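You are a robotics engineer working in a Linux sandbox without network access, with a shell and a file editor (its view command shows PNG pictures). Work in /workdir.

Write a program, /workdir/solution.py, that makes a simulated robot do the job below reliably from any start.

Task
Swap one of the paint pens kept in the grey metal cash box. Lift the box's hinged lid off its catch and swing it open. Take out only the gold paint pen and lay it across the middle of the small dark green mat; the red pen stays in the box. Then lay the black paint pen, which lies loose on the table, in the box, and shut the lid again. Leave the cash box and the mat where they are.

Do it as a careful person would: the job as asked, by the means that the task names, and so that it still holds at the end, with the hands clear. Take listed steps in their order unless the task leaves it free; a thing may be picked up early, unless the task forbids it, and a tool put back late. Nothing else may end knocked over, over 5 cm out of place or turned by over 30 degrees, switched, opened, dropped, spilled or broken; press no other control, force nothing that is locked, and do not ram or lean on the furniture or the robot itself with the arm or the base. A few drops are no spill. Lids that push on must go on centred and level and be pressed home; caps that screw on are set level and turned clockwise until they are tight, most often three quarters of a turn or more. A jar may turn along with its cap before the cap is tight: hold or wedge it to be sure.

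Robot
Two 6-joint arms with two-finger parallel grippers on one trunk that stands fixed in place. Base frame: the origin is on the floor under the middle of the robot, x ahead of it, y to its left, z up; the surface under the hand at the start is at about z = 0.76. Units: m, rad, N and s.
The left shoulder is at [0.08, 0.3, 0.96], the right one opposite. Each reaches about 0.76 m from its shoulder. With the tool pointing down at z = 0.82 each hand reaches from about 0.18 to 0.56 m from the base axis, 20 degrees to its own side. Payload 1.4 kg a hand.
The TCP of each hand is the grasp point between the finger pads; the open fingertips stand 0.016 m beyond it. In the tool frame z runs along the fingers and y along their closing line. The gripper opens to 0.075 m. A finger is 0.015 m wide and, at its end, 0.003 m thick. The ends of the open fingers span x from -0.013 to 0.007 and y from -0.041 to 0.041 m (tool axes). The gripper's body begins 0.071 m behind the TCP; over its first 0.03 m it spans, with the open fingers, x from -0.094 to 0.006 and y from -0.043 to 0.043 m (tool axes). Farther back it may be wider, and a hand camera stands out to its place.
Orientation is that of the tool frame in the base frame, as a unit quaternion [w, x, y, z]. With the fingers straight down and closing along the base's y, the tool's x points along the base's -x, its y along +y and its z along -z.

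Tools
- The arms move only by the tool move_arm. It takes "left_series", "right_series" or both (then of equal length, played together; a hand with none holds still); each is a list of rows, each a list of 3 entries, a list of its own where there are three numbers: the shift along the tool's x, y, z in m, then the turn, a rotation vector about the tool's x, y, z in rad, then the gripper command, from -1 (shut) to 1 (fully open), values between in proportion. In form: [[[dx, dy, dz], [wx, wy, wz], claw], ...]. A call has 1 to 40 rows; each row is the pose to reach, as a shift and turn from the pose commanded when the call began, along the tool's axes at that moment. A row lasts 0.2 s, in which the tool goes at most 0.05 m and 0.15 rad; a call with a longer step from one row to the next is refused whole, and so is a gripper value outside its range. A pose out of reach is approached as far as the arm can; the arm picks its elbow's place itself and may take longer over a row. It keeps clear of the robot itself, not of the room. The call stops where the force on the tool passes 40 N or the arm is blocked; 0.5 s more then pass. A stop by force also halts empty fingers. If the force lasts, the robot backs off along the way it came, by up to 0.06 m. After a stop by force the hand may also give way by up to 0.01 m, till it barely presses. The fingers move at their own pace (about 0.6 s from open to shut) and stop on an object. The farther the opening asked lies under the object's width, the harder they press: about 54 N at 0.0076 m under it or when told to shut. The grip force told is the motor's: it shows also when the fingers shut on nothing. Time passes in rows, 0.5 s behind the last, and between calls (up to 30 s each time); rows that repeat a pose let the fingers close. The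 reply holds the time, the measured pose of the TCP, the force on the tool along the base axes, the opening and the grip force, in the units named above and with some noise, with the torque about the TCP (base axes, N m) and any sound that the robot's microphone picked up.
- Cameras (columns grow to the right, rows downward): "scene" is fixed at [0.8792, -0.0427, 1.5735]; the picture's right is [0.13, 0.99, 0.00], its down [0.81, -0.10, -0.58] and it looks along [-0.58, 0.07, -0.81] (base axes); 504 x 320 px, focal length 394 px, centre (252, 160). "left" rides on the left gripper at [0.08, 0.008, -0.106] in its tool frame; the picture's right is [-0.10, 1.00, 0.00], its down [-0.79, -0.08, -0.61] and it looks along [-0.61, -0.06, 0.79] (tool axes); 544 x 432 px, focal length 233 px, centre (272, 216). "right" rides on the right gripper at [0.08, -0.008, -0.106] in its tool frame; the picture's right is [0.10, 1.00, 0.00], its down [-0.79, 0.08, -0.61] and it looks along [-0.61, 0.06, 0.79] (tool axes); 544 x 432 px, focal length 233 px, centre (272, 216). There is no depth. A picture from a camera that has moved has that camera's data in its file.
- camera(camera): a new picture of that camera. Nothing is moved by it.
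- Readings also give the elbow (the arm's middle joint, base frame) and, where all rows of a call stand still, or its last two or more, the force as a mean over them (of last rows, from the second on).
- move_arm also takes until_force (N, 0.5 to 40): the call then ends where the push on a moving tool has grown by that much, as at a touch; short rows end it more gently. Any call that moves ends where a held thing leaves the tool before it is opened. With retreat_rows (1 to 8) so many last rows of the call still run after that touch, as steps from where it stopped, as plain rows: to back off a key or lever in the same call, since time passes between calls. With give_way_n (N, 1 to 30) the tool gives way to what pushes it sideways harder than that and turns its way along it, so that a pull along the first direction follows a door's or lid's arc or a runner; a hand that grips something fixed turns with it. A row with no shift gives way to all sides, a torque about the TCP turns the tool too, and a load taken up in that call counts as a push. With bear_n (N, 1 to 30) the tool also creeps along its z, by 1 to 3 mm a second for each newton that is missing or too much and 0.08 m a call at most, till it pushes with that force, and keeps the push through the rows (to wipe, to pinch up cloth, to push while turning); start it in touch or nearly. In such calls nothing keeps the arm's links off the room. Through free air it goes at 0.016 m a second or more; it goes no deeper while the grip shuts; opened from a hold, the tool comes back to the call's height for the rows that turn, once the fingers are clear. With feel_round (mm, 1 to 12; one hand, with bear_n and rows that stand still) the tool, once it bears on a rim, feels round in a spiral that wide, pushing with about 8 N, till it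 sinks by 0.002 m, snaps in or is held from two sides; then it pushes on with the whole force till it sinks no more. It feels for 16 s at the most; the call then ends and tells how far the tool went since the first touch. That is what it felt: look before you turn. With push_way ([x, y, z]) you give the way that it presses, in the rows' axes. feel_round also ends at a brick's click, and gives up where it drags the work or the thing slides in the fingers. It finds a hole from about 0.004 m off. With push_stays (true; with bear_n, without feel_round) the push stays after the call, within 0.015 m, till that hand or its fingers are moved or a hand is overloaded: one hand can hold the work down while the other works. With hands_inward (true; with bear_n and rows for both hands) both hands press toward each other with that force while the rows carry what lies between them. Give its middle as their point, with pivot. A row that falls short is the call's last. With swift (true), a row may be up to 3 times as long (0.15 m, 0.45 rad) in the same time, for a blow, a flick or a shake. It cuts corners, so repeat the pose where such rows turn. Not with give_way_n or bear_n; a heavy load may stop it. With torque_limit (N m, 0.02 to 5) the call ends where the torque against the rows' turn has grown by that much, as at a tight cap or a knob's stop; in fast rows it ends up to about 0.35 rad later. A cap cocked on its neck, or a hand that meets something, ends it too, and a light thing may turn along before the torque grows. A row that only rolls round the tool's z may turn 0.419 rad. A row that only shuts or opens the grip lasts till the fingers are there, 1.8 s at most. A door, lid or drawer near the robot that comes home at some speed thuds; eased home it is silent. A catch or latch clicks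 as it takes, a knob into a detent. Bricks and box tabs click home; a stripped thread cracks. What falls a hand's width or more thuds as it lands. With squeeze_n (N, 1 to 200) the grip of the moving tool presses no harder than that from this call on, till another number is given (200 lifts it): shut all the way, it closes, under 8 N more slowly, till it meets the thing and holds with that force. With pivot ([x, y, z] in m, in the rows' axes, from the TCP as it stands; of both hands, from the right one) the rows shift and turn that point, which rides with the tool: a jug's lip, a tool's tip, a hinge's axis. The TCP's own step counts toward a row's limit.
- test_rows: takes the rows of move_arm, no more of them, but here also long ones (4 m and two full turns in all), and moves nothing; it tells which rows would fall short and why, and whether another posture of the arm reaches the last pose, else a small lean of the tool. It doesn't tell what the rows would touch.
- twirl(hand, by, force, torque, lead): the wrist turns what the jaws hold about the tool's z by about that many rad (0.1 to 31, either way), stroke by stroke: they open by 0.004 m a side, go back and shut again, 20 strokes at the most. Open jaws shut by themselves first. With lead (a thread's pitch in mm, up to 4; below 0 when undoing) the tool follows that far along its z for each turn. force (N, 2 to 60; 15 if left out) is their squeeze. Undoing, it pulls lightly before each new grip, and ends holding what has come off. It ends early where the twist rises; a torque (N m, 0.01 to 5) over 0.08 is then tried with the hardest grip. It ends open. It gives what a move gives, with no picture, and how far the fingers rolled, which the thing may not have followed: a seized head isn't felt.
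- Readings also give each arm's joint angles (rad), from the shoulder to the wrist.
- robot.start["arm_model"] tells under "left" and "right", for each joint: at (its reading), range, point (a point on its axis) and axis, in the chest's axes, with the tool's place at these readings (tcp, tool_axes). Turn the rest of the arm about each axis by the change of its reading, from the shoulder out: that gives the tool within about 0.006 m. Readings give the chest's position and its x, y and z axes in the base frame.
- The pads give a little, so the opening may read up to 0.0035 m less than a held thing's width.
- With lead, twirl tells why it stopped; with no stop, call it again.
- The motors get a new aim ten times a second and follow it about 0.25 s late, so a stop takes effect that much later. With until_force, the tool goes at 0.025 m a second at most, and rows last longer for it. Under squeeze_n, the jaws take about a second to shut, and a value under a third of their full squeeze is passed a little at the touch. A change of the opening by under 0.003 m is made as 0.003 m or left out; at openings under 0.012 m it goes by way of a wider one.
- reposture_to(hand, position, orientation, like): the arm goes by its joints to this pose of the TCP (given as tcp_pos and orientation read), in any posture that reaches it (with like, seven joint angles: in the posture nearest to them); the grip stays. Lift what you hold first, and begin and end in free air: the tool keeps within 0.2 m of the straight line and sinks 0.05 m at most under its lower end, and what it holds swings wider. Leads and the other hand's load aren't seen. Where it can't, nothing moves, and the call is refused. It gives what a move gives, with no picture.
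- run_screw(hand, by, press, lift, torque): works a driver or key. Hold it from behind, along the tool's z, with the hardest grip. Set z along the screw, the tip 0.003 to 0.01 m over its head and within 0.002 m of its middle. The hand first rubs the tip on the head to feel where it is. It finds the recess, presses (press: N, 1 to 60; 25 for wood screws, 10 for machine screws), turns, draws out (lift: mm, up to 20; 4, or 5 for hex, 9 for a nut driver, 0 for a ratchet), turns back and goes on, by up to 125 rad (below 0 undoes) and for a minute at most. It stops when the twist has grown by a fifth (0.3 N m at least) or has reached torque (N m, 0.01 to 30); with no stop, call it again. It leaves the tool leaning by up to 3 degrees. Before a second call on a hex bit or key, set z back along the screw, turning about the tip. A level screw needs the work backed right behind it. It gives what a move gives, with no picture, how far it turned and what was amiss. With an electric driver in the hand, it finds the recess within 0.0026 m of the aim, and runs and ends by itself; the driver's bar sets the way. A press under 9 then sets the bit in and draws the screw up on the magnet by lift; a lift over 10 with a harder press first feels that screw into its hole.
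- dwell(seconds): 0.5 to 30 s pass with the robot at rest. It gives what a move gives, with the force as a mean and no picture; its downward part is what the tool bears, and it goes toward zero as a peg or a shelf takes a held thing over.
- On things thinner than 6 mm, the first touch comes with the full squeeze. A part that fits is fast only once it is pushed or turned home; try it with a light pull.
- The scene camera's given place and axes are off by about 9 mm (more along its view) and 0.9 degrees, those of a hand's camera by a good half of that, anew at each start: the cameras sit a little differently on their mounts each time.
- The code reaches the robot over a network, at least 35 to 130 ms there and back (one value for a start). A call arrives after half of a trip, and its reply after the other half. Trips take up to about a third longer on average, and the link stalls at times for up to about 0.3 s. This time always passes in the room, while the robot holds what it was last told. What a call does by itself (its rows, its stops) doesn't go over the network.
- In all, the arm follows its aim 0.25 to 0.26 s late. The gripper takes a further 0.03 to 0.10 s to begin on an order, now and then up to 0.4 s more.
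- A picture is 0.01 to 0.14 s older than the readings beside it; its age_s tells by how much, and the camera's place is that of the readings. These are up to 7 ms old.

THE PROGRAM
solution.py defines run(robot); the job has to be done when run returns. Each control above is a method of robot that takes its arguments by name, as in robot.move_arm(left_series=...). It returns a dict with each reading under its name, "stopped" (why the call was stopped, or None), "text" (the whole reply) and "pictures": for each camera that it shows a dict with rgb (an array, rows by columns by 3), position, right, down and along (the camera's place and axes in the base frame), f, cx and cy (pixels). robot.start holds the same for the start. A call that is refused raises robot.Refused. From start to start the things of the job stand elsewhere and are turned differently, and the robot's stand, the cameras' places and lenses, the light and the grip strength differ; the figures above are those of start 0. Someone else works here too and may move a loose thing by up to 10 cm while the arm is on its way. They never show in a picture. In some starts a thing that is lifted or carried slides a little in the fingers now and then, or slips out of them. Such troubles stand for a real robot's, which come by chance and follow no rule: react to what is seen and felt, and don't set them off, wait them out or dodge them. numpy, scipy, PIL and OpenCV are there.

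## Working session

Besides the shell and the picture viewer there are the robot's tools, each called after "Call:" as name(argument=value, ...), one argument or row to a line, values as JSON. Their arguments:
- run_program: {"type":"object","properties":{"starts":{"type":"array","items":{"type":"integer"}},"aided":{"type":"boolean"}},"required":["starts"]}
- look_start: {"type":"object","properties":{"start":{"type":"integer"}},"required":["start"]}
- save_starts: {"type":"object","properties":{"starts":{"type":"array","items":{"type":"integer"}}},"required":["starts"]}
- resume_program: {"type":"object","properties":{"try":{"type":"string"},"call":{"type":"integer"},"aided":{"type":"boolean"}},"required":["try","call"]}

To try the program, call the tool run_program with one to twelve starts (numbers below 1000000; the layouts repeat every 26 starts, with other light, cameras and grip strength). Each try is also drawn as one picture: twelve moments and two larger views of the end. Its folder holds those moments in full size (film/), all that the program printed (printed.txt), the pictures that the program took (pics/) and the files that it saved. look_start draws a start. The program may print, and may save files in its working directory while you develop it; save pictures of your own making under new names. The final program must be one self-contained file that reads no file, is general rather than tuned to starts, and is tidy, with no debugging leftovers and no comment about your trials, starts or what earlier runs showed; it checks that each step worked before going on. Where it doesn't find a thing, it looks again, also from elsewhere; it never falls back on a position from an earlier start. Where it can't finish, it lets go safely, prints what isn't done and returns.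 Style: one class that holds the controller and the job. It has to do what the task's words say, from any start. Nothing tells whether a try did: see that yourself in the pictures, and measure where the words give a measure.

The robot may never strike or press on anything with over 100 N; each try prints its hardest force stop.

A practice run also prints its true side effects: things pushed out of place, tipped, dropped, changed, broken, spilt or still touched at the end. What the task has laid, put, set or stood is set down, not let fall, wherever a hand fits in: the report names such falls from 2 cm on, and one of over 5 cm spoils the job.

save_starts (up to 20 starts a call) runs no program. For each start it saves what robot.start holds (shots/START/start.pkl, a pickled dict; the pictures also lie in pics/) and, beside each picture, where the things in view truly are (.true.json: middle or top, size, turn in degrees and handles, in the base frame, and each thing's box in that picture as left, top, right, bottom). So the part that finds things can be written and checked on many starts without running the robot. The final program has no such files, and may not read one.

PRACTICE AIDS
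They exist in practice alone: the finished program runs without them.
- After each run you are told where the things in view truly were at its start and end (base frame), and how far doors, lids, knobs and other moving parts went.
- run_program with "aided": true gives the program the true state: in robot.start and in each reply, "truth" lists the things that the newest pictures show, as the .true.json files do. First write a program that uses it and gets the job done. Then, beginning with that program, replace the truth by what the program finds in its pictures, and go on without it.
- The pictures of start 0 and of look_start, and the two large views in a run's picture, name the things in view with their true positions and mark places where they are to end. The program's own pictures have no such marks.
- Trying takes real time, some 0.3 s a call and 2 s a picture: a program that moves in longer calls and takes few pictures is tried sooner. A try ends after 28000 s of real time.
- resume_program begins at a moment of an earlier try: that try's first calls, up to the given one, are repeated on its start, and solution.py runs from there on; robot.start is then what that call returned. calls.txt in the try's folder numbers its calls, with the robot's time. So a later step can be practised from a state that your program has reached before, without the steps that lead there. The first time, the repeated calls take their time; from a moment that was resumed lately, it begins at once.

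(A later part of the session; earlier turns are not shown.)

View /workdir/pics/z.png

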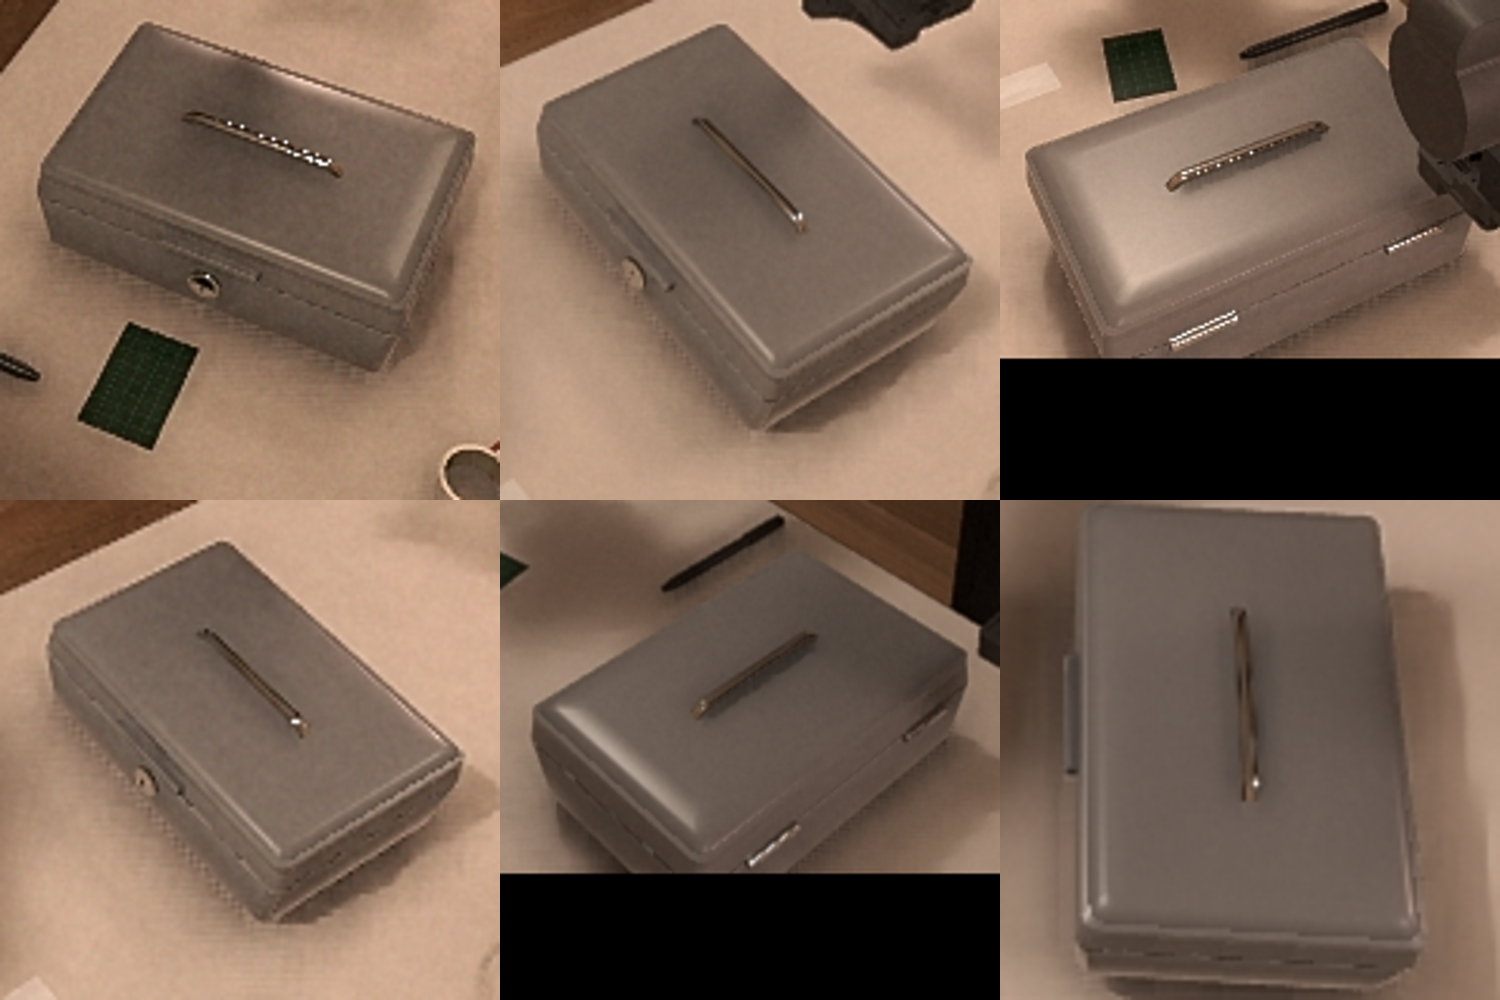

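```bash
mkdir -p /workdir/dev; cd /workdir/dev; cat > base.py <<'E'
import numpy as np, pickle, json
from scipy.spatial.transform import Rotation as Rot
import cv2
np.set_printoptions(precision=4, suppress=True, linewidth=150)
DOWN=np.diag([-1.,1.,-1.])
def rx(a): return Rot.from_euler('x',a,degrees=True).as_matrix()
def ry(a): return Rot.from_euler('y',a,degrees=True).as_matrix()
def rz(a): return Rot.from_euler('z',a,degrees=True).as_matrix()
def quat(q): return Rot.from_quat([q[1],q[2],q[3],q[0]]).as_matrix()
def logm(R): return Rot.from_matrix(R).as_rotvec()
def expm(v): return Rot.from_rotvec(v).as_matrix()
class C:
    def __init__(s,robot):
        s.robot=robot; s.r=robot.start; s.n=0
        s.cmd={h:s.pose(h) for h in('left','right')}
        s.grip={h:(1. if s.r[h+'_finger_gap']>0.07 else -1.) for h in('left','right')}
    def pose(s,h): return np.array(s.r[h+'_tcp_pos']),quat(s.r[h+'_orientation'])
    def truth(s,name,r=None):
        t=(r or s.r).get('truth')
        if isinstance(t,dict): t=t['things']
        return [x for x in t if x['name']==name]
    def path(s,h,poses,grip=None,tag='',**kw):
        p0,R0=s.cmd[h]
        if grip is not None: s.grip[h]=grip
        rows=[[list(map(float,R0.T@(p-p0))),list(map(float,logm(R0.T@R))),float(s.grip[h])] for p,R in poses]
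        s.r=s.robot.move_arm(**{h+'_series':rows},**kw)
        s.cmd[h]=poses[-1]
        p,R=s.pose(h)
        print(tag,h,'t',s.r['clock'],'p',p,'err',(p-poses[-1][0])*1000,'rot',np.degrees(logm(R@poses[-1][1].T)).round(1),'F',s.r[h+'_wrist_force'],'T',s.r[h+'_torque'],'gap',s.r[h+'_finger_gap'],s.r[h+'_grasp_force'],'stop',s.r['stopped'], 'pics',list(s.r.get('pictures',{}).keys()))
        extra=[l for l in s.r['text'].split('\n') if not l.startswith(('clock','left_','right_','chest'))]
        if extra: print('   ',extra)
        if s.r['stopped']: s.cmd[h]=s.pose(h)
        return s.r
    def move(s,h,p=None,R=None,grip=None,step=0.04,turn=0.13,hold=1,**kw):
        p0,R0=s.cmd[h]
        p=p0 if p is None else np.array(p,float); R=R0 if R is None else R
        w=logm(R0.T@R)
        n=max(1,int(np.ceil(max(np.linalg.norm(p-p0)/step,np.linalg.norm(w)/turn))))
        poses=[(p0+(p-p0)*i/n,R0@expm(w*i/n)) for i in range(1,n+1)]+[(p,R)]*hold
        for k in range(0,len(poses),40):
            r=s.path(h,poses[k:k+40],grip,**kw)
            if r['stopped']: break
        return r
    def snap(s,cam,name=None):
        r=s.robot.camera(camera=cam); s.r=r
        pic=r['pictures'][cam]; s.n+=1
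        name=name or f'{s.n:02d}_{cam}'
        d={k:v for k,v in r.items() if k!='pictures'}; d['pic']={k:pic[k] for k in pic}
        pickle.dump(d,open(name+'.pkl','wb'))
        return pic
E
cat > kin.py <<'E'
import numpy as np, pickle
from scipy.spatial.transform import Rotation as Rot
from scipy.optimize import least_squares
from base import *
M=pickle.load(open('/workdir/shots/0/start.pkl','rb'))['arm_model']
CH=np.array([0,0,0.96])
def fk(h,q,pts=False):
    m=M[h]; R=np.eye(3); t=np.zeros(3); P=[]
    for i in range(7):
        if i==2: continue
        a=np.array(m['axis'][i]); a=a/np.linalg.norm(a); c=np.array(m['point'][i])
        Ri=expm(a*(q[i]-m['at'][i]))
        P.append(R@c+t+CH)
        t=t+R@(c-Ri@c); R=R@Ri
    p=R@np.array(m['tcp'])+t+CH; Rt=R@np.array(m['tool_axes']).T
    return (p,Rt,P) if pts else (p,Rt)
IDX=[0,1,3,4,5,6]
def ik(h,p,R,q0=None):
    m=M[h]; rg=np.array(m['range'])[IDX]
    q0=np.array(m['at'] if q0 is None else q0)
    def full(x):
        q=np.zeros(7); q[IDX]=x; return q
    def f(x):
        pp,RR=fk(h,full(x)); return np.r_[(pp-p)*5,logm(RR.T@R)]
    r=least_squares(f,np.clip(q0[IDX],rg[:,0]+1e-3,rg[:,1]-1e-3),bounds=(rg[:,0],rg[:,1]))
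    return full(r.x),np.linalg.norm(r.fun),np.min(np.minimum(r.x-rg[:,0],rg[:,1]-r.x))
E
cat > e1.py <<'E'
def run(robot):
    c=C(robot)
    print(type(robot.start['truth']), [k for k in robot.start])
    b=np.array(c.truth('cash box')[0]['centre'])
    h='right'
    c.move(h,[0.40,-0.3,0.98])
    c.move(h,[b[0]-0.04,b[1]-0.1,0.98]); c.snap(h)
    c.move(h,[b[0],b[1]-0.15,0.94],rz(70)@DOWN); c.snap(h)
    c.move(h,[b[0],b[1]-0.13,0.81],rz(80)@DOWN); c.snap(h); c.snap('scene')
    c.move(h,[b[0]+0.05,b[1]-0.115,0.81],rz(90)@DOWN); c.snap(h)
    c.move(h,[b[0]-0.02,b[1]-0.14,0.81],rz(20)@DOWN); c.snap(h)
    c.move(h,[b[0]-0.02,b[1]-0.14,0.92],rz(20)@DOWN)
    c.move(h,[b[0],b[1]-0.02,0.90],rz(80)@DOWN); c.snap(h)
    c.move(h,[b[0],b[1]-0.0,0.89],rz(0)@DOWN); c.snap(h); c.snap('scene')
    print(c.r['text'])
E
cat > mk.sh <<'E'
#!/bin/bash
cd /workdir/dev; cat "$@" > ../solution.py
E
chmod +x mk.sh; ./mk.sh base.py e1.py
python3 -c "
from kin import *
for p,R in [([0.48,0,0.98],DOWN),([0.52,-0.05,0.94],rz(70)@DOWN),([0.52,-0.03,0.81],rz(80)@DOWN),([0.57,-0.015,0.81],rz(90)@DOWN),([0.52,0.08,0.9],rz(80)@DOWN),([0.52,0.1,0.89],DOWN),([0.57,0.05,0.77],DOWN),([0.52,0.15,0.77],DOWN),([0.52,0.15,0.95],DOWN)]:
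    print(p,ik('right',np.array(p),R))
"
```

```text
[0.48, 0, 0.98] (array([0.57  , 1.0004, 0.    , 0.3956, 1.5359, 1.5612, 0.5902]), np.float64(0.26916625946321826), np.float64(1.7763568394002505e-15))
[0.52, -0.05, 0.94] (array([ 0.5536,  1.1081,  0.    ,  0.3292,  1.5359,  1.5782, -0.6874]), np.float64(0.2192625109353956), np.float64(1.5987211554602254e-14))
[0.52, -0.03, 0.81] (array([ 0.5915,  1.3969,  0.    ,  0.2399,  1.4215,  1.5723, -0.8161]), np.float64(0.10986200351716387), np.float64(0.11443536267581189))
[0.57, -0.015, 0.81] (array([ 0.5748,  1.4056,  0.    ,  0.2399,  1.3072,  1.5729, -1.0258]), np.float64(0.24752355091322492), np.float64(0.20498328282785047))
[0.52, 0.08, 0.9] (array([ 0.7394,  1.2488,  0.    ,  0.2399,  1.3529,  1.577 , -0.6933]), np.float64(0.3926068570065523), np.float64(0.18296821794959284))
[0.52, 0.1, 0.89] (array([0.6676, 1.2712, 0.    , 0.2399, 1.308 , 1.5654, 0.707 ]), np.float64(0.4211163217615637), np.float64(0.20501270211222866))
[0.57, 0.05, 0.77] (array([0.5624, 1.4815, 0.    , 0.24  , 1.1241, 1.5725, 0.5916]), np.float64(0.38485598245395397), np.float64(0.20506252603776817))
[0.52, 0.15, 0.77] (array([0.7279, 1.489 , 0.    , 0.2399, 1.0692, 1.5746, 0.77  ]), np.float64(0.44897464565309214), np.float64(0.20497527745384417))
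[0.52, 0.15, 0.95] (array([0.724 , 1.1889, 0.    , 0.2399, 1.2677, 1.5614, 0.7841]), np.float64(0.580772414647388), np.float64(0.20503913385606992))
```

```bash
cd /workdir/dev; cat >> base.py <<'E'
def ori(az,tilt,roll=0): return rx(roll)@rz(az)@ry(-tilt)@DOWN
E
cat > e1.py <<'E'
def run(robot):
    c=C(robot)
    print(type(robot.start['truth']), [k for k in robot.start])
    b=np.array(c.truth('cash box')[0]['centre'])
    h='right'
    c.move(h,[0.36,-0.3,0.92])
    c.move(h,[b[0]-0.08,b[1]-0.12,0.92],ori(45,25)); c.snap(h)
    c.move(h,[b[0],b[1]-0.13,0.86],ori(70,20)); c.snap(h)
    c.move(h,[b[0],b[1]-0.12,0.80],ori(80,20)); c.snap(h); c.snap('scene')
    c.move(h,[b[0]-0.05,b[1]-0.145,0.80],ori(30,20)); c.snap(h)
    c.move(h,[b[0]-0.05,b[1]-0.145,0.92],ori(30,20))
    c.move(h,[0.36,-0.3,0.92],DOWN)
    h='left'
    c.move(h,[0.36,0.3,0.92])
    c.move(h,[b[0]-0.05,b[1],0.92],ori(0,15)); c.snap(h)
    c.move(h,[b[0],b[1],0.89],ori(0,20)); c.snap(h); c.snap('scene')
    c.move(h,[b[0],b[1]+0.03,0.89],ori(-70,30)); c.snap(h); c.snap('scene')
    print(c.r['text'])
E
./mk.sh base.py e1.py
python3 -c "
from kin import *
b=[0.47,0.05]
for h,p,R in [('right',[b[0]-0.08,b[1]-0.12,0.92],ori(45,25)),('right',[b[0],b[1]-0.13,0.86],ori(70,20)),('right',[b[0],b[1]-0.12,0.80],ori(80,20)),('right',[b[0]-0.05,b[1]-0.145,0.92],ori(30,20)),('right',[0.36,-0.3,0.92],DOWN),('left',[b[0]-0.05,b[1],0.92],ori(0,15)),('left',[b[0],b[1],0.89],ori(0,20)),('left',[b[0],b[1]+0.03,0.89],ori(-70,30))]:
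    print(p,ik(h,np.array(p),R))
"
```

```text
[0.38999999999999996, -0.06999999999999999, 0.92] (array([ 0.5945,  0.2908,  0.    ,  1.7457,  0.6759,  1.4905, -0.1734]), np.float64(6.593205431168205e-12), np.float64(0.8600123022084478))
[0.47, -0.08, 0.86] (array([ 0.4699,  0.698 ,  0.    ,  1.3511,  0.8327,  1.335 , -0.7209]), np.float64(2.782857571444813e-13), np.float64(0.7031465173874794))
[0.47, -0.06999999999999999, 0.8] (array([ 0.4853,  0.8134,  0.    ,  1.3963,  0.7125,  1.2971, -0.8806]), np.float64(7.476219654615989e-14), np.float64(0.8233670644603981))
[0.42, -0.09499999999999999, 0.92] (array([ 0.5176,  0.4076,  0.    ,  1.5691,  0.816 ,  1.5687, -0.0057]), np.float64(7.322038189806855e-13), np.float64(0.7199086253656614))
[0.36, -0.3, 0.92] (array([0.0002, 0.2968, 0.    , 1.7227, 1.1222, 1.5708, 0.0002]), np.float64(1.867293812679674e-10), np.float64(0.41370788722008345))
[0.42, 0.05, 0.92] (array([0.6077, 0.6046, 0.    , 1.2577, 1.0628, 1.719 , 0.5916]), np.float64(1.2617719846632405e-10), np.float64(0.47309118966964014))
[0.47, 0.05, 0.89] (array([0.5649, 0.7217, 0.    , 1.1932, 0.9285, 1.7549, 0.5372]), np.float64(8.588305272278118e-10), np.float64(0.6074163319940887))
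[0.47, 0.08, 0.89] (array([ 0.4231,  0.5586,  0.    ,  1.4894,  0.7107,  1.2044, -0.7268]), np.float64(3.4331151456810796e-10), np.float64(0.8251502405796637))
```

Call:
run_program(
  starts=[10],
  aided=true,
)

```text
start 10: the program ran to its end; ended at 19 s after 21 calls; force stops 0; side effects: none; picture: runs/004_start10/film.png
truly, at the start (base frame, m): cash box lid middle [0.47, 0.048, 0.836], turned to -0.0 degrees (shut 0.0, open 105.0); small craft mat middle [0.414, -0.207, 0.761], turned -32.0 degrees; paint pen middle [0.336, -0.13, 0.766], turned -90.0 degrees; paint pen cap middle [0.283, -0.131, 0.766], turned -90.0 degrees; tape backing middle [0.574, -0.186, 0.76], its own corners [[0.61, -0.166, 0.76], [0.536, -0.17, 0.76], [0.538, -0.206, 0.76], [0.613, -0.202, 0.76]], 100% lying open; tape backing middle [0.627, -0.293, 0.76], its own corners [[0.63, -0.266, 0.76], [0.603, -0.28, 0.76], [0.624, -0.319, 0.76], [0.651, -0.305, 0.76]], 100% lying open; 50 dollar hang tag middle [0.402, 0.537, 0.76], turned -177.0 degrees; 35 dollar hang tag middle [0.345, 0.537, 0.76], turned 180.0 degrees; cash box middle [0.47, 0.05, 0.786], turned 0.0 degrees; packed bath pouf middle [0.646, 0.467, 0.815], turned -86.0 degrees; fern gift bow middle [0.653, 0.441, 0.986], turned -88.0 degrees; fern gift bag middle [0.686, 0.451, 0.861]; bottle cap middle [0.694, 0.484, 0.914], turned -83.0 degrees; shower gel bottle middle [0.694, 0.484, 0.837], turned -83.0 degrees; cellophane sleeve middle [0.724, -0.212, 0.76], its own corners [[0.84, -0.197, 0.76], [0.672, -0.108, 0.76], [0.608, -0.227, 0.76], [0.776, -0.316, 0.76]], 100% lying open; tape roll middle [0.661, -0.08, 0.769], turned -90.0 degrees
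truly, at the end (base frame, m): cash box lid middle [0.47, 0.048, 0.836], turned to -0.0 degrees (shut 0.0, open 105.0); paint pen middle [0.436, 0.033, 0.77], turned -90.0 degrees; small craft mat middle [0.414, -0.207, 0.761], turned -32.0 degrees; paint pen middle [0.336, -0.13, 0.766], turned -90.0 degrees; cash box middle [0.47, 0.05, 0.786], turned 0.0 degrees; paint pen cap middle [0.283, -0.131, 0.766], turned -90.0 degrees; tape roll middle [0.661, -0.08, 0.769], turned -90.0 degrees; 25 dollar price card middle [0.7, -0.023, 0.761], its own corners [[0.693, 0.027, 0.76], [0.66, -0.055, 0.76], [0.707, -0.074, 0.76], [0.741, 0.008, 0.76]], 100% lying open; 35 dollar price card middle [0.705, -0.028, 0.762], its own corners [[0.693, 0.021, 0.761], [0.669, -0.064, 0.761], [0.718, -0.078, 0.76], [0.742, 0.007, 0.761]], 100% lying open; curling ribbon coil middle [0.732, 0.088, 0.772]; tape backing middle [0.574, -0.186, 0.76], its own corners [[0.61, -0.166, 0.76], [0.536, -0.17, 0.76], [0.538, -0.206, 0.76], [0.613, -0.202, 0.76]], 100% lying open; 50 dollar price card middle [0.71, -0.034, 0.762], its own corners [[0.694, 0.015, 0.762], [0.676, -0.072, 0.761], [0.726, -0.082, 0.76], [0.744, 0.005, 0.761]], 100% lying open; curling ribbon middle [0.735, 0.085, 0.763]; tape backing middle [0.627, -0.293, 0.76], its own corners [[0.63, -0.266, 0.76], [0.603, -0.28, 0.76], [0.624, -0.319, 0.76], [0.651, -0.305, 0.76]], 100% lying open; curling ribbon coil middle [0.776, 0.007, 0.779]; ribbon offcut middle [0.64, -0.417, 0.762]
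truly, parts that move: cash box lid turns from 0 (shut) to 105 (open) degrees: -0 at the start, -0 to -0 on the way, -0 at the end
t 1.2 p [ 0.3633 -0.2997  0.9189] err [ 3.3  0.3 -1.1] rot [-0.1 -0.2  0. ] F [3.8, 0.3, 0.5] T [-0.03, -0.06, 0.03] gap 0.075 0.1 stop None pics []
    ["right joints allow a turn about the tool's z of: [2.094, -2.094]"]
 right t 3.3 p [ 0.3878 -0.0726  0.9196] err [-2.2 -2.6 -0.4] rot [-0.4  0.4 -0.5] F [0.2, -1.7, -1.4] T [-0.03, 0.02, 0.0] gap 0.075 0.0 stop None pics []
    ["right joints allow a turn about the tool's z of: [2.269, -1.92]"]
 right t 4.9 p [ 0.4704 -0.0798  0.8626] err [0.4 0.2 2.6] rot [-0.3 -0.6 -0.1] F [-5.9, -1.3, 0.7] T [0.0, -0.02, -0.03] gap 0.075 0.0 stop None pics []
    ["right joints allow a turn about the tool's z of: [2.793, -1.222]"]
 right t 6.1 p [ 0.4729 -0.0719  0.8058] err [ 2.9 -1.9  5.8] rot [-0.1 -0.6 -0.7] F [0.4, 0.3, 1.2] T [-0.05, 0.02, -0.03] gap 0.075 0.0 stop None pics []
    ["right joints allow a turn about the tool's z of: [2.967, -1.047]"]
 right t 8.4 p [ 0.4186 -0.0968  0.7948] err [-1.4 -1.8 -5.2] rot [-0.5  0.7  0.3] F [3.5, 0.8, -2.0] T [-0.03, 0.06, 0.04] gap 0.075 0.0 stop None pics []
    ["right joints allow a turn about the tool's z of: [2.094, -2.094]"]
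 right t 9.8 p [ 0.4186 -0.0964  0.9118] err [-1.4 -1.4 -8.2] rot [-0.5  0.8  0.3] F [0.1, -0.6, -2.0] T [0.08, 0.0, 0.03] gap 0.075 0.0 stop None pics []
    ["right joints allow a turn about the tool's z of: [2.094, -2.094]"]
 right t 11.8 p [ 0.3609 -0.2986  0.9199] err [ 0.9  1.4 -0.1] rot [ 0.2  0.  -0.5] F [-0.1, 0.3, -0.7] T [0.0, -0.04, -0.02] gap 0.075 0.0 stop None pics []
    ["right joints allow a turn about the tool's z of: [2.094, -2.094]"]
 left t 12.9 p [0.3632 0.2995 0.9177] err [ 3.2 -0.5 -2.3] rot [ 0.1 -0.2 -0. ] F [3.0, 0.3, 0.3] T [-0.01, -0.07, -0.01] gap 0.075 0.1 stop None pics []
    ["left joints allow a turn about the tool's z of: [2.094, -2.094]"]
 left t 15.1 p [0.4186 0.0492 0.9217] err [-1.4 -0.8  1.7] rot [-0.6 -0.1 -0.4] F [-4.0, 3.6, -0.9] T [-0.08, 0.0, -0.03] gap 0.075 0.0 stop None pics []
    ["left joints allow a turn about the tool's z of: [2.793, -1.396]"]
 left t 16.4 p [0.4686 0.0481 0.8927] err [-1.4 -1.9  2.7] rot [-0.6  0.1 -0.1] F [4.0, -3.6, 1.9] T [0.12, 0.08, 0.01] gap 0.075 0.1 stop None pics []
    ["left joints allow a turn about the tool's z of: [2.618, -1.396]"]
 left t 19.3 p [0.4698 0.0787 0.8852] err [-0.2 -1.3 -4.8] rot [0.3 0.4 0.1] F [0.2, -0.1, -1.8] T [-0.09, -0.04, 0.05] gap 0.075 0.1 stop None pics []
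    ["left joints allow a turn about the tool's z of: [1.222, -2.793]"]
taken
```

```bash
cd /workdir; ls -R runs/004_start10 | head -70; cat runs/004_start10/calls.txt | head -8; head -3 runs/004_start10/printed.txt
cat > dev/view.py <<'E'
import sys,glob
from PIL import Image, ImageDraw
def montage(files,out,cols=3,scale=1.0):
    ims=[Image.open(f).convert('RGB') for f in files]
    w=int(max(i.width for i in ims)*scale); h=int(max(i.height for i in ims)*scale)
    W=Image.new('RGB',(w*cols,h*((len(ims)+cols-1)//cols)))
    for k,(f,im) in enumerate(zip(files,ims)):
        im=im.resize((int(im.width*scale),int(im.height*scale)),Image.BICUBIC)
        ImageDraw.Draw(im).text((4,4),'/'.join(f.split('/')[-3:]),fill='yellow')
        W.paste(im,((k%cols)*w,(k//cols)*h))
    W.save(out)
if __name__=='__main__':
    montage(sys.argv[3:],'/workdir/pics/v.png',int(sys.argv[1]),float(sys.argv[2]))
E
python3 dev/view.py 3 1 runs/004_start10/pics/*_{right,left}.png
```

```text
runs/004_start10:
01_right.pkl
02_right.pkl
03_right.pkl
04_scene.pkl
05_right.pkl
06_left.pkl
07_left.pkl
08_scene.pkl
09_left.pkl
10_scene.pkl
calls.txt
film
film.png
pics
printed.txt
solution.py

runs/004_start10/film:
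00_0s.png
01_6s.png
02_6s.png
03_6s.png
04_6s.png
05_12s.png
06_12s.png
07_17s.png
08_17s.png
09_19s.png
10_19s.png
11_19s.png

runs/004_start10/pics:
000_left.json
000_left.png
000_right.json
000_right.png
000_scene.json
000_scene.png
003_right.json
003_right.png
005_right.json
005_right.png
008_right.json
008_right.png
009_scene.json
009_scene.png
011_right.json
011_right.png
017_left.json
017_left.png
019_left.json
019_left.png
020_scene.json
020_scene.png
022_left.json
022_left.png
023_scene.json
023_scene.png
1 1.2 s move_arm
2 3.3 s move_arm
3 3.4 s camera
4 4.9 s move_arm
5 5.0 s camera
6 6.1 s move_arm
7 6.2 s camera
8 6.2 s camera
<class 'list'> ['stopped', 'text', 'clock', 'left_tcp_pos', 'left_orientation', 'left_wrist_force', 'left_torque', 'left_finger_gap', 'left_grasp_force', 'left_joint angles', 'left_elbow', 'right_tcp_pos', 'right_orientation', 'right_wrist_force', 'right_torque', 'right_finger_gap', 'right_grasp_force', 'right_joint angles', 'right_elbow', 'chest position', 'chest axes', 'truth', 'pictures', 'arm_model']
 right t 1.2 p [ 0.3633 -0.2997  0.9189] err [ 3.3  0.3 -1.1] rot [-0.1 -0.2  0. ] F [3.8, 0.3, 0.5] T [-0.03, -0.06, 0.03] gap 0.075 0.1 stop None pics []
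    ["right joints allow a turn about the tool's z of: [2.094, -2.094]"]
```

View /workdir/pics/v.png

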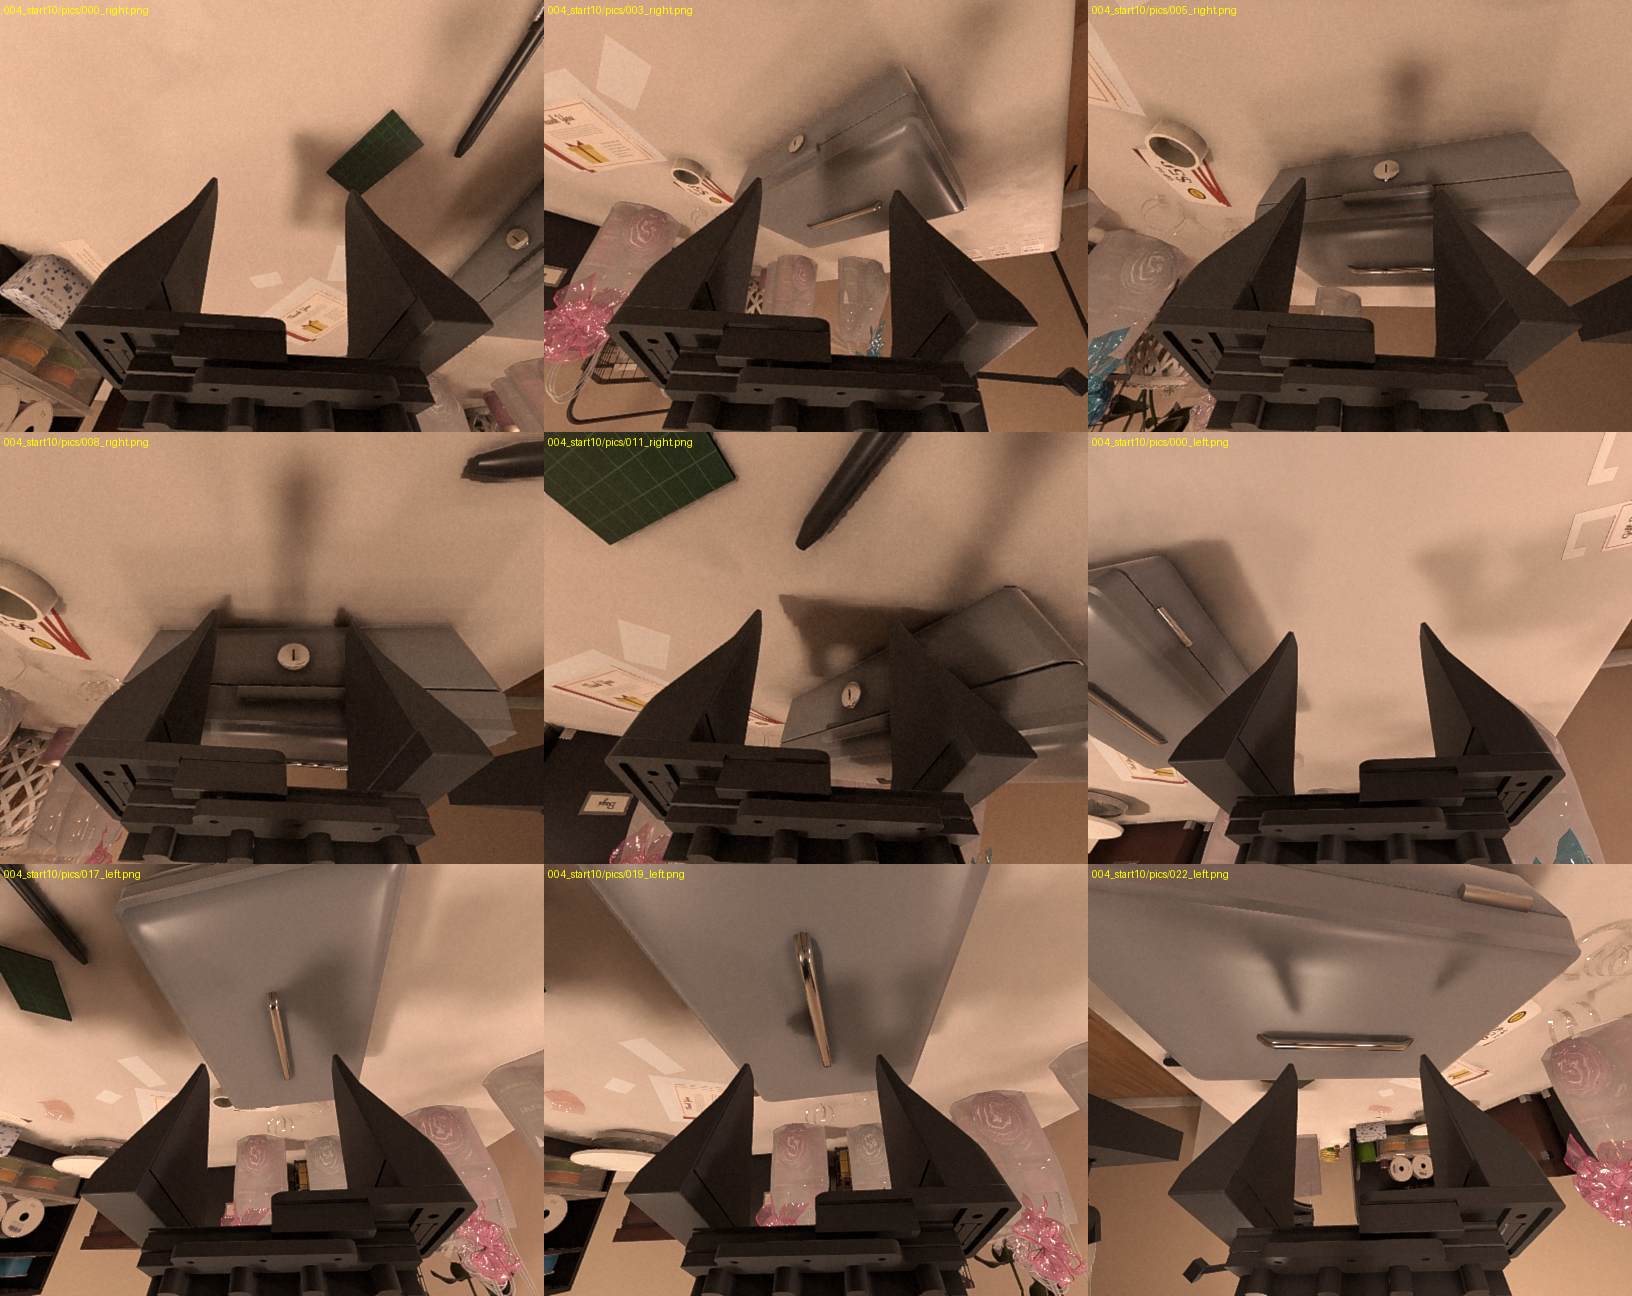

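```bash
cd /workdir/dev; cat > ov.py <<'E'
import pickle,sys,numpy as np,cv2,glob
from base import *
def proj(pic,P):
    d=np.asarray(P,float)-pic['position']
    z=d@pic['along']
    return np.stack([pic['cx']+pic['f']*(d@pic['right'])/z,pic['cy']+pic['f']*(d@pic['down'])/z],-1)
def line(im,pic,a,b,col,S):
    P=np.linspace(a,b,40); ok=((P-pic['position'])@pic['along'])>0.02
    u=proj(pic,P[ok])*S
    if len(u)>1: cv2.polylines(im,[np.round(u*16).astype(np.int32)],False,col,1,cv2.LINE_AA,4)
def rect(im,pic,c,hx,hy,z,col,S):
    k=[(c[0]+i*hx,c[1]+j*hy,z) for i,j in((1,1),(1,-1),(-1,-1),(-1,1))]
    for i in range(4): line(im,pic,k[i],k[(i+1)%4],col,S)
if __name__=='__main__':
    out=[]
    for f in sys.argv[1:]:
        d=pickle.load(open(f,'rb')); pic=d['pic']; S=1.5
        im=cv2.resize(pic['rgb'],None,fx=S,fy=S,interpolation=cv2.INTER_CUBIC)
        im=np.clip(255*(im/255.)**0.7,0,255).astype(np.uint8)
        b=[0.47,0.05]
        rect(im,pic,b,.125,.084,.76,(255,0,0),S); rect(im,pic,b,.125,.084,.814,(0,255,0),S); rect(im,pic,b,.125,.084,.845,(0,0,255),S)
        line(im,pic,(b[0]-.05,b[1],.858),(b[0]+.05,b[1],.858),(255,255,0),S)
        line(im,pic,(b[0]-.035,b[1]-.087,.82),(b[0]+.035,b[1]-.087,.82),(255,0,255),S)
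        o=np.zeros((648,816,3),np.uint8); o[:im.shape[0],:im.shape[1]]=im; out.append(o)
    W=np.vstack([np.hstack(out[i:i+2]) for i in range(0,len(out),2)])
    cv2.imwrite('/workdir/pics/v.png',W[...,::-1])
E
R=../runs/004_start10; python3 ov.py $R/02_right.pkl $R/03_right.pkl $R/07_left.pkl $R/09_left.pkl
```

```text
(no output)
```

View /workdir/pics/v.png

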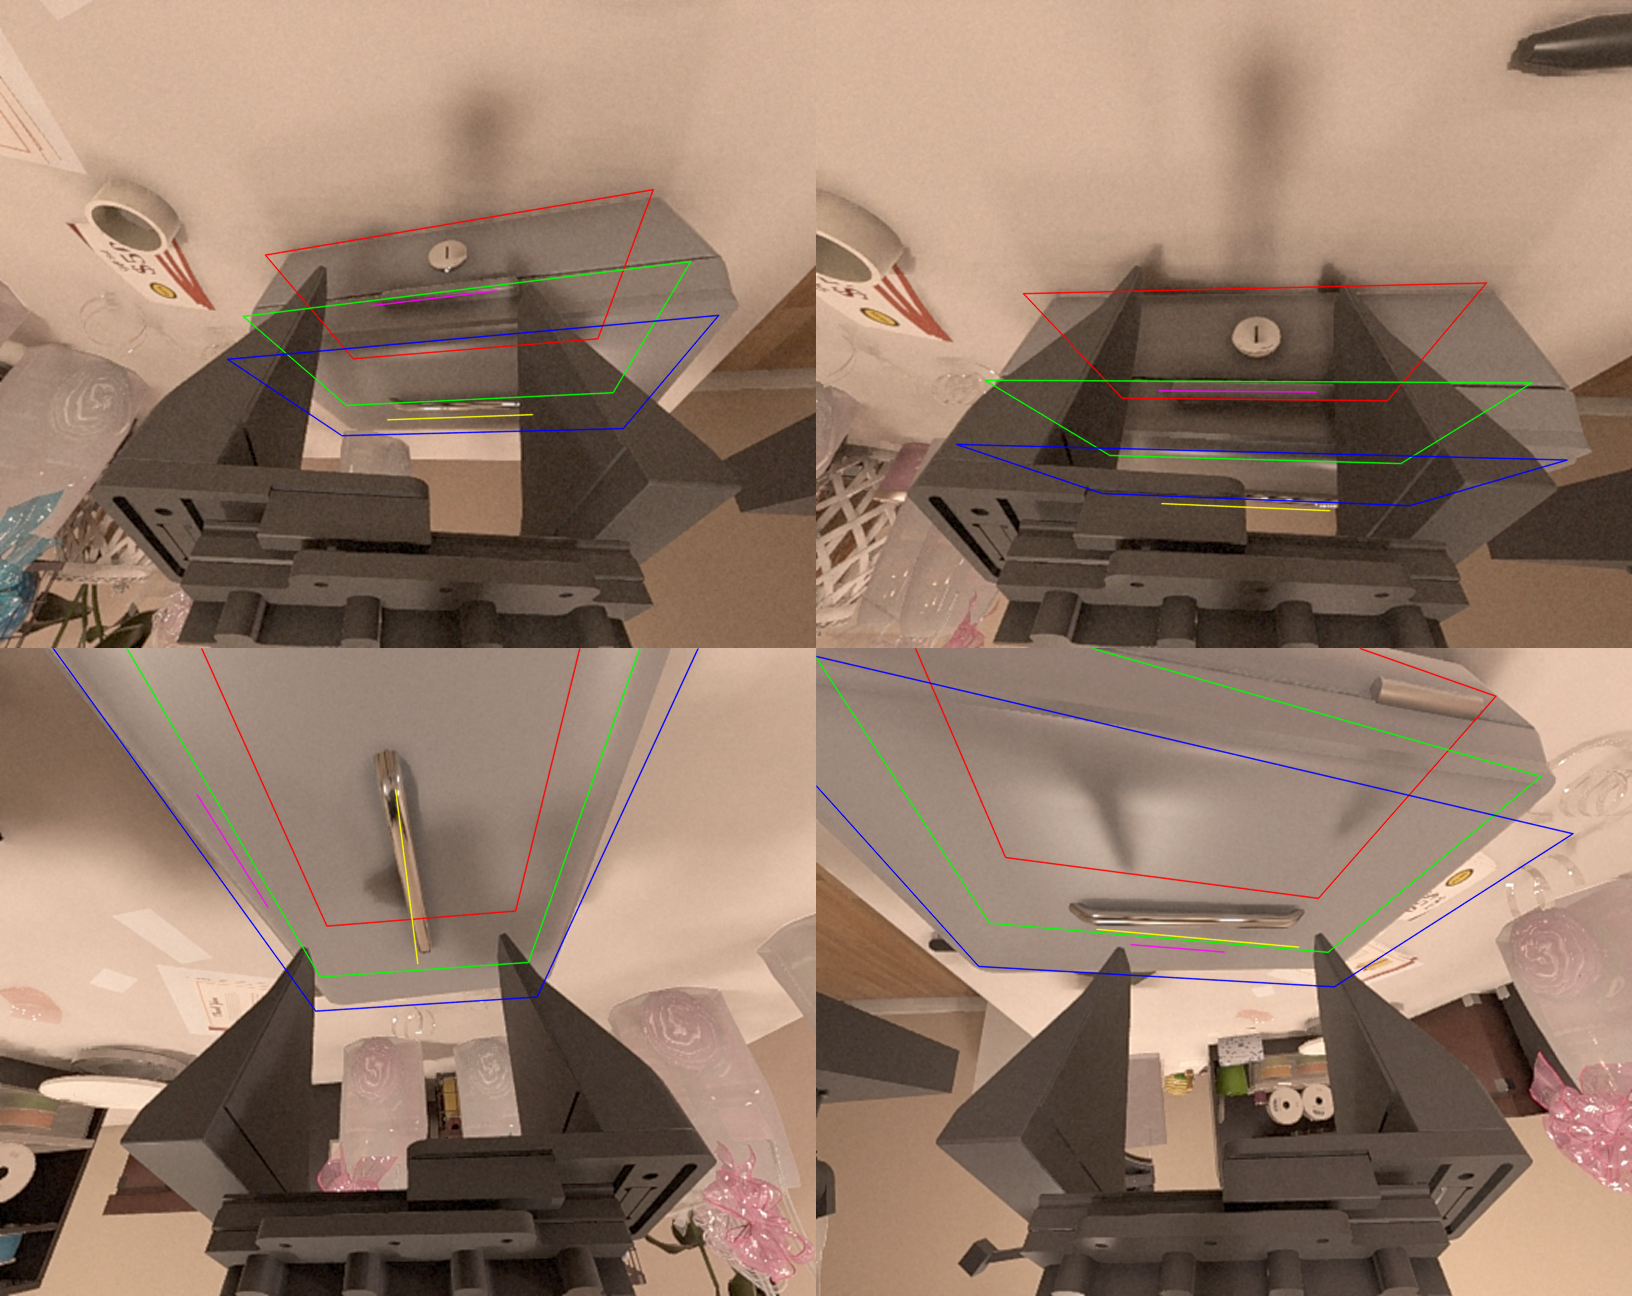

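```bash
cd /workdir/dev; sed -i "s/ 'pics',list(s.r.get('pictures',{}).keys()))/)/; s/if not l.startswith(('clock','left_','right_','chest'))/if not l.startswith(('clock','left_','right_','chest','left joints','right joints'))/" base.py
cat > e2.py <<'E'
def run(robot):
    c=C(robot)
    b=np.array(c.truth('cash box')[0]['centre'])
    h='left'
    R=ori(0,20)
    c.move(h,[0.36,0.3,0.92],grip=-1)
    for dy in(-0.035,0.0):
        c.move(h,[b[0],b[1]+dy,0.90],R); c.snap(h)
        c.move(h,[b[0],b[1]+dy,0.84],R,until_force=6,tag='touch'); c.snap(h)
        c.move(h,hold=2,tag='hold')
        p=c.cmd[h][0]
        for k in range(1,4): c.move(h,p-[0,0,0.004*k],hold=2,tag='press')
        c.move(h,[b[0],b[1]+dy,0.90],R)
    c.move(h,[b[0]-0.04,b[1]+0.16,0.90],R)
    c.move(h,[b[0]-0.04,b[1]+0.16,0.80],R)
    c.move(h,[b[0]-0.04,b[1]+0.16,0.76],R,until_force=6,tag='table'); c.snap(h)
    c.move(h,hold=2,tag='hold')
    p=c.cmd[h][0]
    for k in range(1,4): c.move(h,p-[0,0,0.004*k],hold=2,tag='press')
    c.move(h,[b[0]-0.04,b[1]+0.16,0.90],R)
E
./mk.sh base.py e2.py
```

```text
(no output)
```

Call:
run_program(
  starts=[10],
  aided=true,
)

```text
start 10: the program ran to its end; ended at 32 s after 28 calls; force stops 0; side effects: none; picture: runs/005_start10/film.png
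truly, at the start (base frame, m): cash box lid middle [0.47, 0.048, 0.836], turned to -0.0 degrees (shut 0.0, open 105.0); small craft mat middle [0.414, -0.207, 0.761], turned -32.0 degrees; paint pen middle [0.336, -0.13, 0.766], turned -90.0 degrees; paint pen cap middle [0.283, -0.131, 0.766], turned -90.0 degrees; tape backing middle [0.574, -0.186, 0.76], its own corners [[0.61, -0.166, 0.76], [0.536, -0.17, 0.76], [0.538, -0.206, 0.76], [0.613, -0.202, 0.76]], 100% lying open; tape backing middle [0.627, -0.293, 0.76], its own corners [[0.63, -0.266, 0.76], [0.603, -0.28, 0.76], [0.624, -0.319, 0.76], [0.651, -0.305, 0.76]], 100% lying open; 50 dollar hang tag middle [0.402, 0.537, 0.76], turned -177.0 degrees; 35 dollar hang tag middle [0.345, 0.537, 0.76], turned 180.0 degrees; cash box middle [0.47, 0.05, 0.786], turned 0.0 degrees; packed bath pouf middle [0.646, 0.467, 0.815], turned -86.0 degrees; fern gift bow middle [0.653, 0.441, 0.986], turned -88.0 degrees; fern gift bag middle [0.686, 0.451, 0.861]; bottle cap middle [0.694, 0.484, 0.914], turned -83.0 degrees; shower gel bottle middle [0.694, 0.484, 0.837], turned -83.0 degrees; cellophane sleeve middle [0.724, -0.212, 0.76], its own corners [[0.84, -0.197, 0.76], [0.672, -0.108, 0.76], [0.608, -0.227, 0.76], [0.776, -0.316, 0.76]], 100% lying open; tape roll middle [0.661, -0.08, 0.769], turned -90.0 degrees
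truly, at the end (base frame, m): cash box lid middle [0.47, 0.048, 0.836], turned to -0.0 degrees (shut 0.0, open 105.0); small craft mat middle [0.414, -0.207, 0.761], turned -32.0 degrees; paint pen middle [0.336, -0.13, 0.766], turned -90.0 degrees; cash box middle [0.47, 0.05, 0.786], turned 0.0 degrees; paint pen cap middle [0.283, -0.131, 0.766], turned -90.0 degrees; tape backing middle [0.574, -0.186, 0.76], its own corners [[0.61, -0.166, 0.76], [0.536, -0.17, 0.76], [0.538, -0.206, 0.76], [0.613, -0.202, 0.76]], 100% lying open; tape backing middle [0.627, -0.293, 0.76], its own corners [[0.63, -0.266, 0.76], [0.603, -0.28, 0.76], [0.624, -0.319, 0.76], [0.651, -0.305, 0.76]], 100% lying open; body mist bottle middle [0.7, 0.409, 0.855], turned -85.0 degrees; packed bath pouf middle [0.646, 0.467, 0.815], turned -86.0 degrees; fern gift bag middle [0.686, 0.451, 0.861]; cellophane sleeve middle [0.724, -0.212, 0.76], its own corners [[0.84, -0.197, 0.76], [0.672, -0.108, 0.76], [0.608, -0.227, 0.76], [0.776, -0.316, 0.76]], 100% lying open; 50 dollar hang tag middle [0.402, 0.537, 0.76], turned -177.0 degrees; tape roll middle [0.661, -0.08, 0.769], turned -90.0 degrees; leaflet middle [0.726, -0.196, 0.761], its own corners [[0.816, -0.177, 0.76], [0.678, -0.118, 0.76], [0.637, -0.215, 0.76], [0.774, -0.274, 0.76]], 100% lying open; leaflet middle [0.728, -0.2, 0.762], its own corners [[0.819, -0.189, 0.761], [0.687, -0.118, 0.761], [0.637, -0.211, 0.761], [0.769, -0.282, 0.761]], 100% lying open; paper scrap middle [0.633, -0.552, 0.761], its own corners [[0.679, -0.516, 0.76], [0.574, -0.55, 0.76], [0.586, -0.588, 0.76], [0.691, -0.554, 0.76]], 100% lying open
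truly, parts that move: cash box lid turns from 0 (shut) to 105 (open) degrees: -0 at the start, -0 to -0 on the way, -0 at the end
(left hand): the force on the tool changed by as much as was asked; the commanded pose now lies on the row's line, as far along as the tool got
    ["stopped in row 2 (left hand): the force on the tool changed by as much as was asked; the commanded pose now lies on the row's line, as far along as the tool got"]
hold left t 15.2 p [0.4702 0.0502 0.8668] err [-0.1  0.  -0.3] rot [-0.   0.1  0. ] F [-2.0, 1.0, 0.2] T [-0.02, -0.07, 0.03] gap 0.0 43.1 stop None
press left t 16.4 p [0.4702 0.0503 0.8667] err [-0.1  0.1  3.6] rot [-0.   0.1  0. ] F [0.2, -0.4, 1.6] T [0.1, -0.01, 0.01] gap 0.0 43.9 stop None
press left t 17.5 p [0.4702 0.0502 0.8665] err [-0.1  0.   7.4] rot [-0.   0.1  0. ] F [3.8, -3.3, 3.2] T [0.11, 0.04, 0.01] gap 0.0 42.9 stop None
press left t 18.7 p [0.4702 0.0502 0.8663] err [-0.1  0.  11.2] rot [-0.   0.1  0. ] F [5.1, -2.7, 6.0] T [0.04, 0.04, 0.0] gap 0.0 43.3 stop None
 left t 19.8 p [0.4672 0.0519 0.8884] err [ -2.8   1.9 -11.6] rot [1.1 1.2 0.1] F [-0.3, 0.6, -2.6] T [0.0, -0.02, 0.0] gap 0.0 43.3 stop None
 left t 21.6 p [0.4296 0.211  0.8975] err [-0.4  1.  -2.5] rot [0.5 0.9 0.3] F [7.8, -2.3, 0.4] T [0.05, 0.07, 0.11] gap 0.0 44.0 stop None
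 left t 22.9 p [0.4316 0.2097 0.8048] err [ 1.6 -0.3  4.8] rot [ 0.2 -0.1  0.2] F [0.1, 0.3, 1.9] T [0.03, 0.0, 0.07] gap 0.0 43.5 stop None
table left t 25.2 p [0.4304 0.2103 0.7746] err [ 0.4  0.3 14.6] rot [ 0.3 -0.   0.2] F [-0.7, -0.5, -0.1] T [0.05, 0.04, 0.04] gap 0.0 42.9 stop stopped in row 3 (left hand): the force on the tool changed by as much as was asked; the commanded pose now lies on the row's line, as far along as the tool got
    ["stopped in row 3 (left hand): the force on the tool changed by as much as was asked; the commanded pose now lies on the row's line, as far along as the tool got"]
hold left t 26.6 p [0.4304 0.2103 0.7746] err [0. 0. 0.] rot [0. 0. 0.] F [-0.1, 0.0, 0.5] T [0.03, 0.01, 0.03] gap 0.0 43.5 stop None
press left t 27.8 p [0.4304 0.2103 0.7744] err [0.  0.  3.8] rot [0. 0. 0.] F [-1.4, 0.6, 1.8] T [0.04, 0.05, 0.06] gap 0.0 43.2 stop None
press left t 28.9 p [0.4304 0.2103 0.7743] err [0.  0.  7.7] rot [0. 0. 0.] F [-2.4, 0.1, 5.4] T [0.0, 0.06, 0.05] gap 0.0 42.6 stop None
press left t 30.1 p [0.4305 0.2103 0.7741] err [ 0.1  0.  11.5] rot [0. 0. 0.] F [-1.7, 0.0, 8.5] T [-0.01, 0.06, 0.06] gap 0.0 43.5 stop None
 left t 31.7 p [0.4289 0.211  0.8934] err [-1.1  1.  -6.6] rot [0.3 0.5 0.2] F [0.1, -0.9, -2.4] T [0.0, -0.06, 0.01] gap 0.0 43.3 stop None
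```

```bash
cd /workdir; grep -v '^ *\[' runs/005_start10/printed.txt | cut -c1-170 | head -12; python3 dev/view.py 3 1 runs/005_start10/pics/0{08,14,21}_left.png 2>/dev/null || ls runs/005_start10/pics
```

```text
 left t 1.2 p [0.3625 0.2995 0.9178] err [ 2.5 -0.5 -2.2] rot [0.1 0.1 0. ] F [3.8, 0.8, 0.2] T [0.08, -0.02, 0.02] gap 0.0 43.6 stop None
 left t 3.6 p [0.4689 0.0145 0.9032] err [-1.1 -0.5  3.2] rot [-0.5 -0.2 -0.4] F [-2.2, 1.9, -0.3] T [-0.04, 0.04, -0.05] gap 0.0 42.9 stop None
touch left t 4.8 p [0.4702 0.0143 0.9051] err [ 0.2 -0.7 65.1] rot [-0.6 -0.3 -0.3] F [-4.5, 3.4, -1.2] T [-0.03, 0.02, -0.02] gap 0.0 43.4 stop stopped in row 1 (left ha
hold left t 6.0 p [0.4704 0.0145 0.9051] err [0.2 0.2 0. ] rot [0. 0. 0.] F [-2.9, 1.4, -0.2] T [-0.04, 0.03, -0.03] gap 0.0 43.4 stop None
press left t 7.2 p [0.4704 0.0141 0.9032] err [ 0.2 -0.2  2.1] rot [-0.1  0.  -0. ] F [0.9, -0.2, 1.7] T [-0.05, 0.07, -0.03] gap 0.0 43.2 stop None
press left t 8.3 p [0.4703 0.0142 0.8988] err [ 0.1 -0.1  1.7] rot [0. 0. 0.] F [0.7, -1.7, 1.4] T [-0.01, 0.07, -0.06] gap 0.0 43.0 stop None
press left t 9.5 p [0.47   0.0142 0.8956] err [-0.2 -0.1  2.5] rot [ 0.   0.1 -0. ] F [-0.4, 0.4, 1.3] T [-0.04, 0.07, -0.03] gap 0.0 43.1 stop None
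 left t 10.5 p [0.4693 0.0158 0.8979] err [-0.7  0.8 -2.1] rot [0.2 0.2 0. ] F [-5.3, 3.6, -1.4] T [-0.08, -0.01, -0.03] gap 0.0 43.5 stop None
 left t 11.6 p [0.4686 0.0512 0.891 ] err [-1.4  1.2 -9. ] rot [1.3 1.  0.6] F [8.9, -6.8, 1.2] T [0.05, 0.05, 0.07] gap 0.0 43.5 stop None
touch left t 14.0 p [0.4703 0.0502 0.8671] err [ 0.3  0.2 27.1] rot [ 0.6 -0.2  0.5] F [6.2, -3.5, 0.7] T [0.04, 0.06, 0.02] gap 0.0 43.2 stop stopped in row 2 (left hand
hold left t 15.2 p [0.4702 0.0502 0.8668] err [-0.1  0.  -0.3] rot [-0.   0.1  0. ] F [-2.0, 1.0, 0.2] T [-0.02, -0.07, 0.03] gap 0.0 43.1 stop None
press left t 16.4 p [0.4702 0.0503 0.8667] err [-0.1  0.1  3.6] rot [-0.   0.1  0. ] F [0.2, -0.4, 1.6] T [0.1, -0.01, 0.01] gap 0.0 43.9 stop None
000_left.json
000_left.png
000_right.json
000_right.png
000_scene.json
000_scene.png
003_left.json
003_left.png
005_left.json
005_left.png
014_left.json
014_left.png
016_left.json
016_left.png
027_left.json
027_left.png
```

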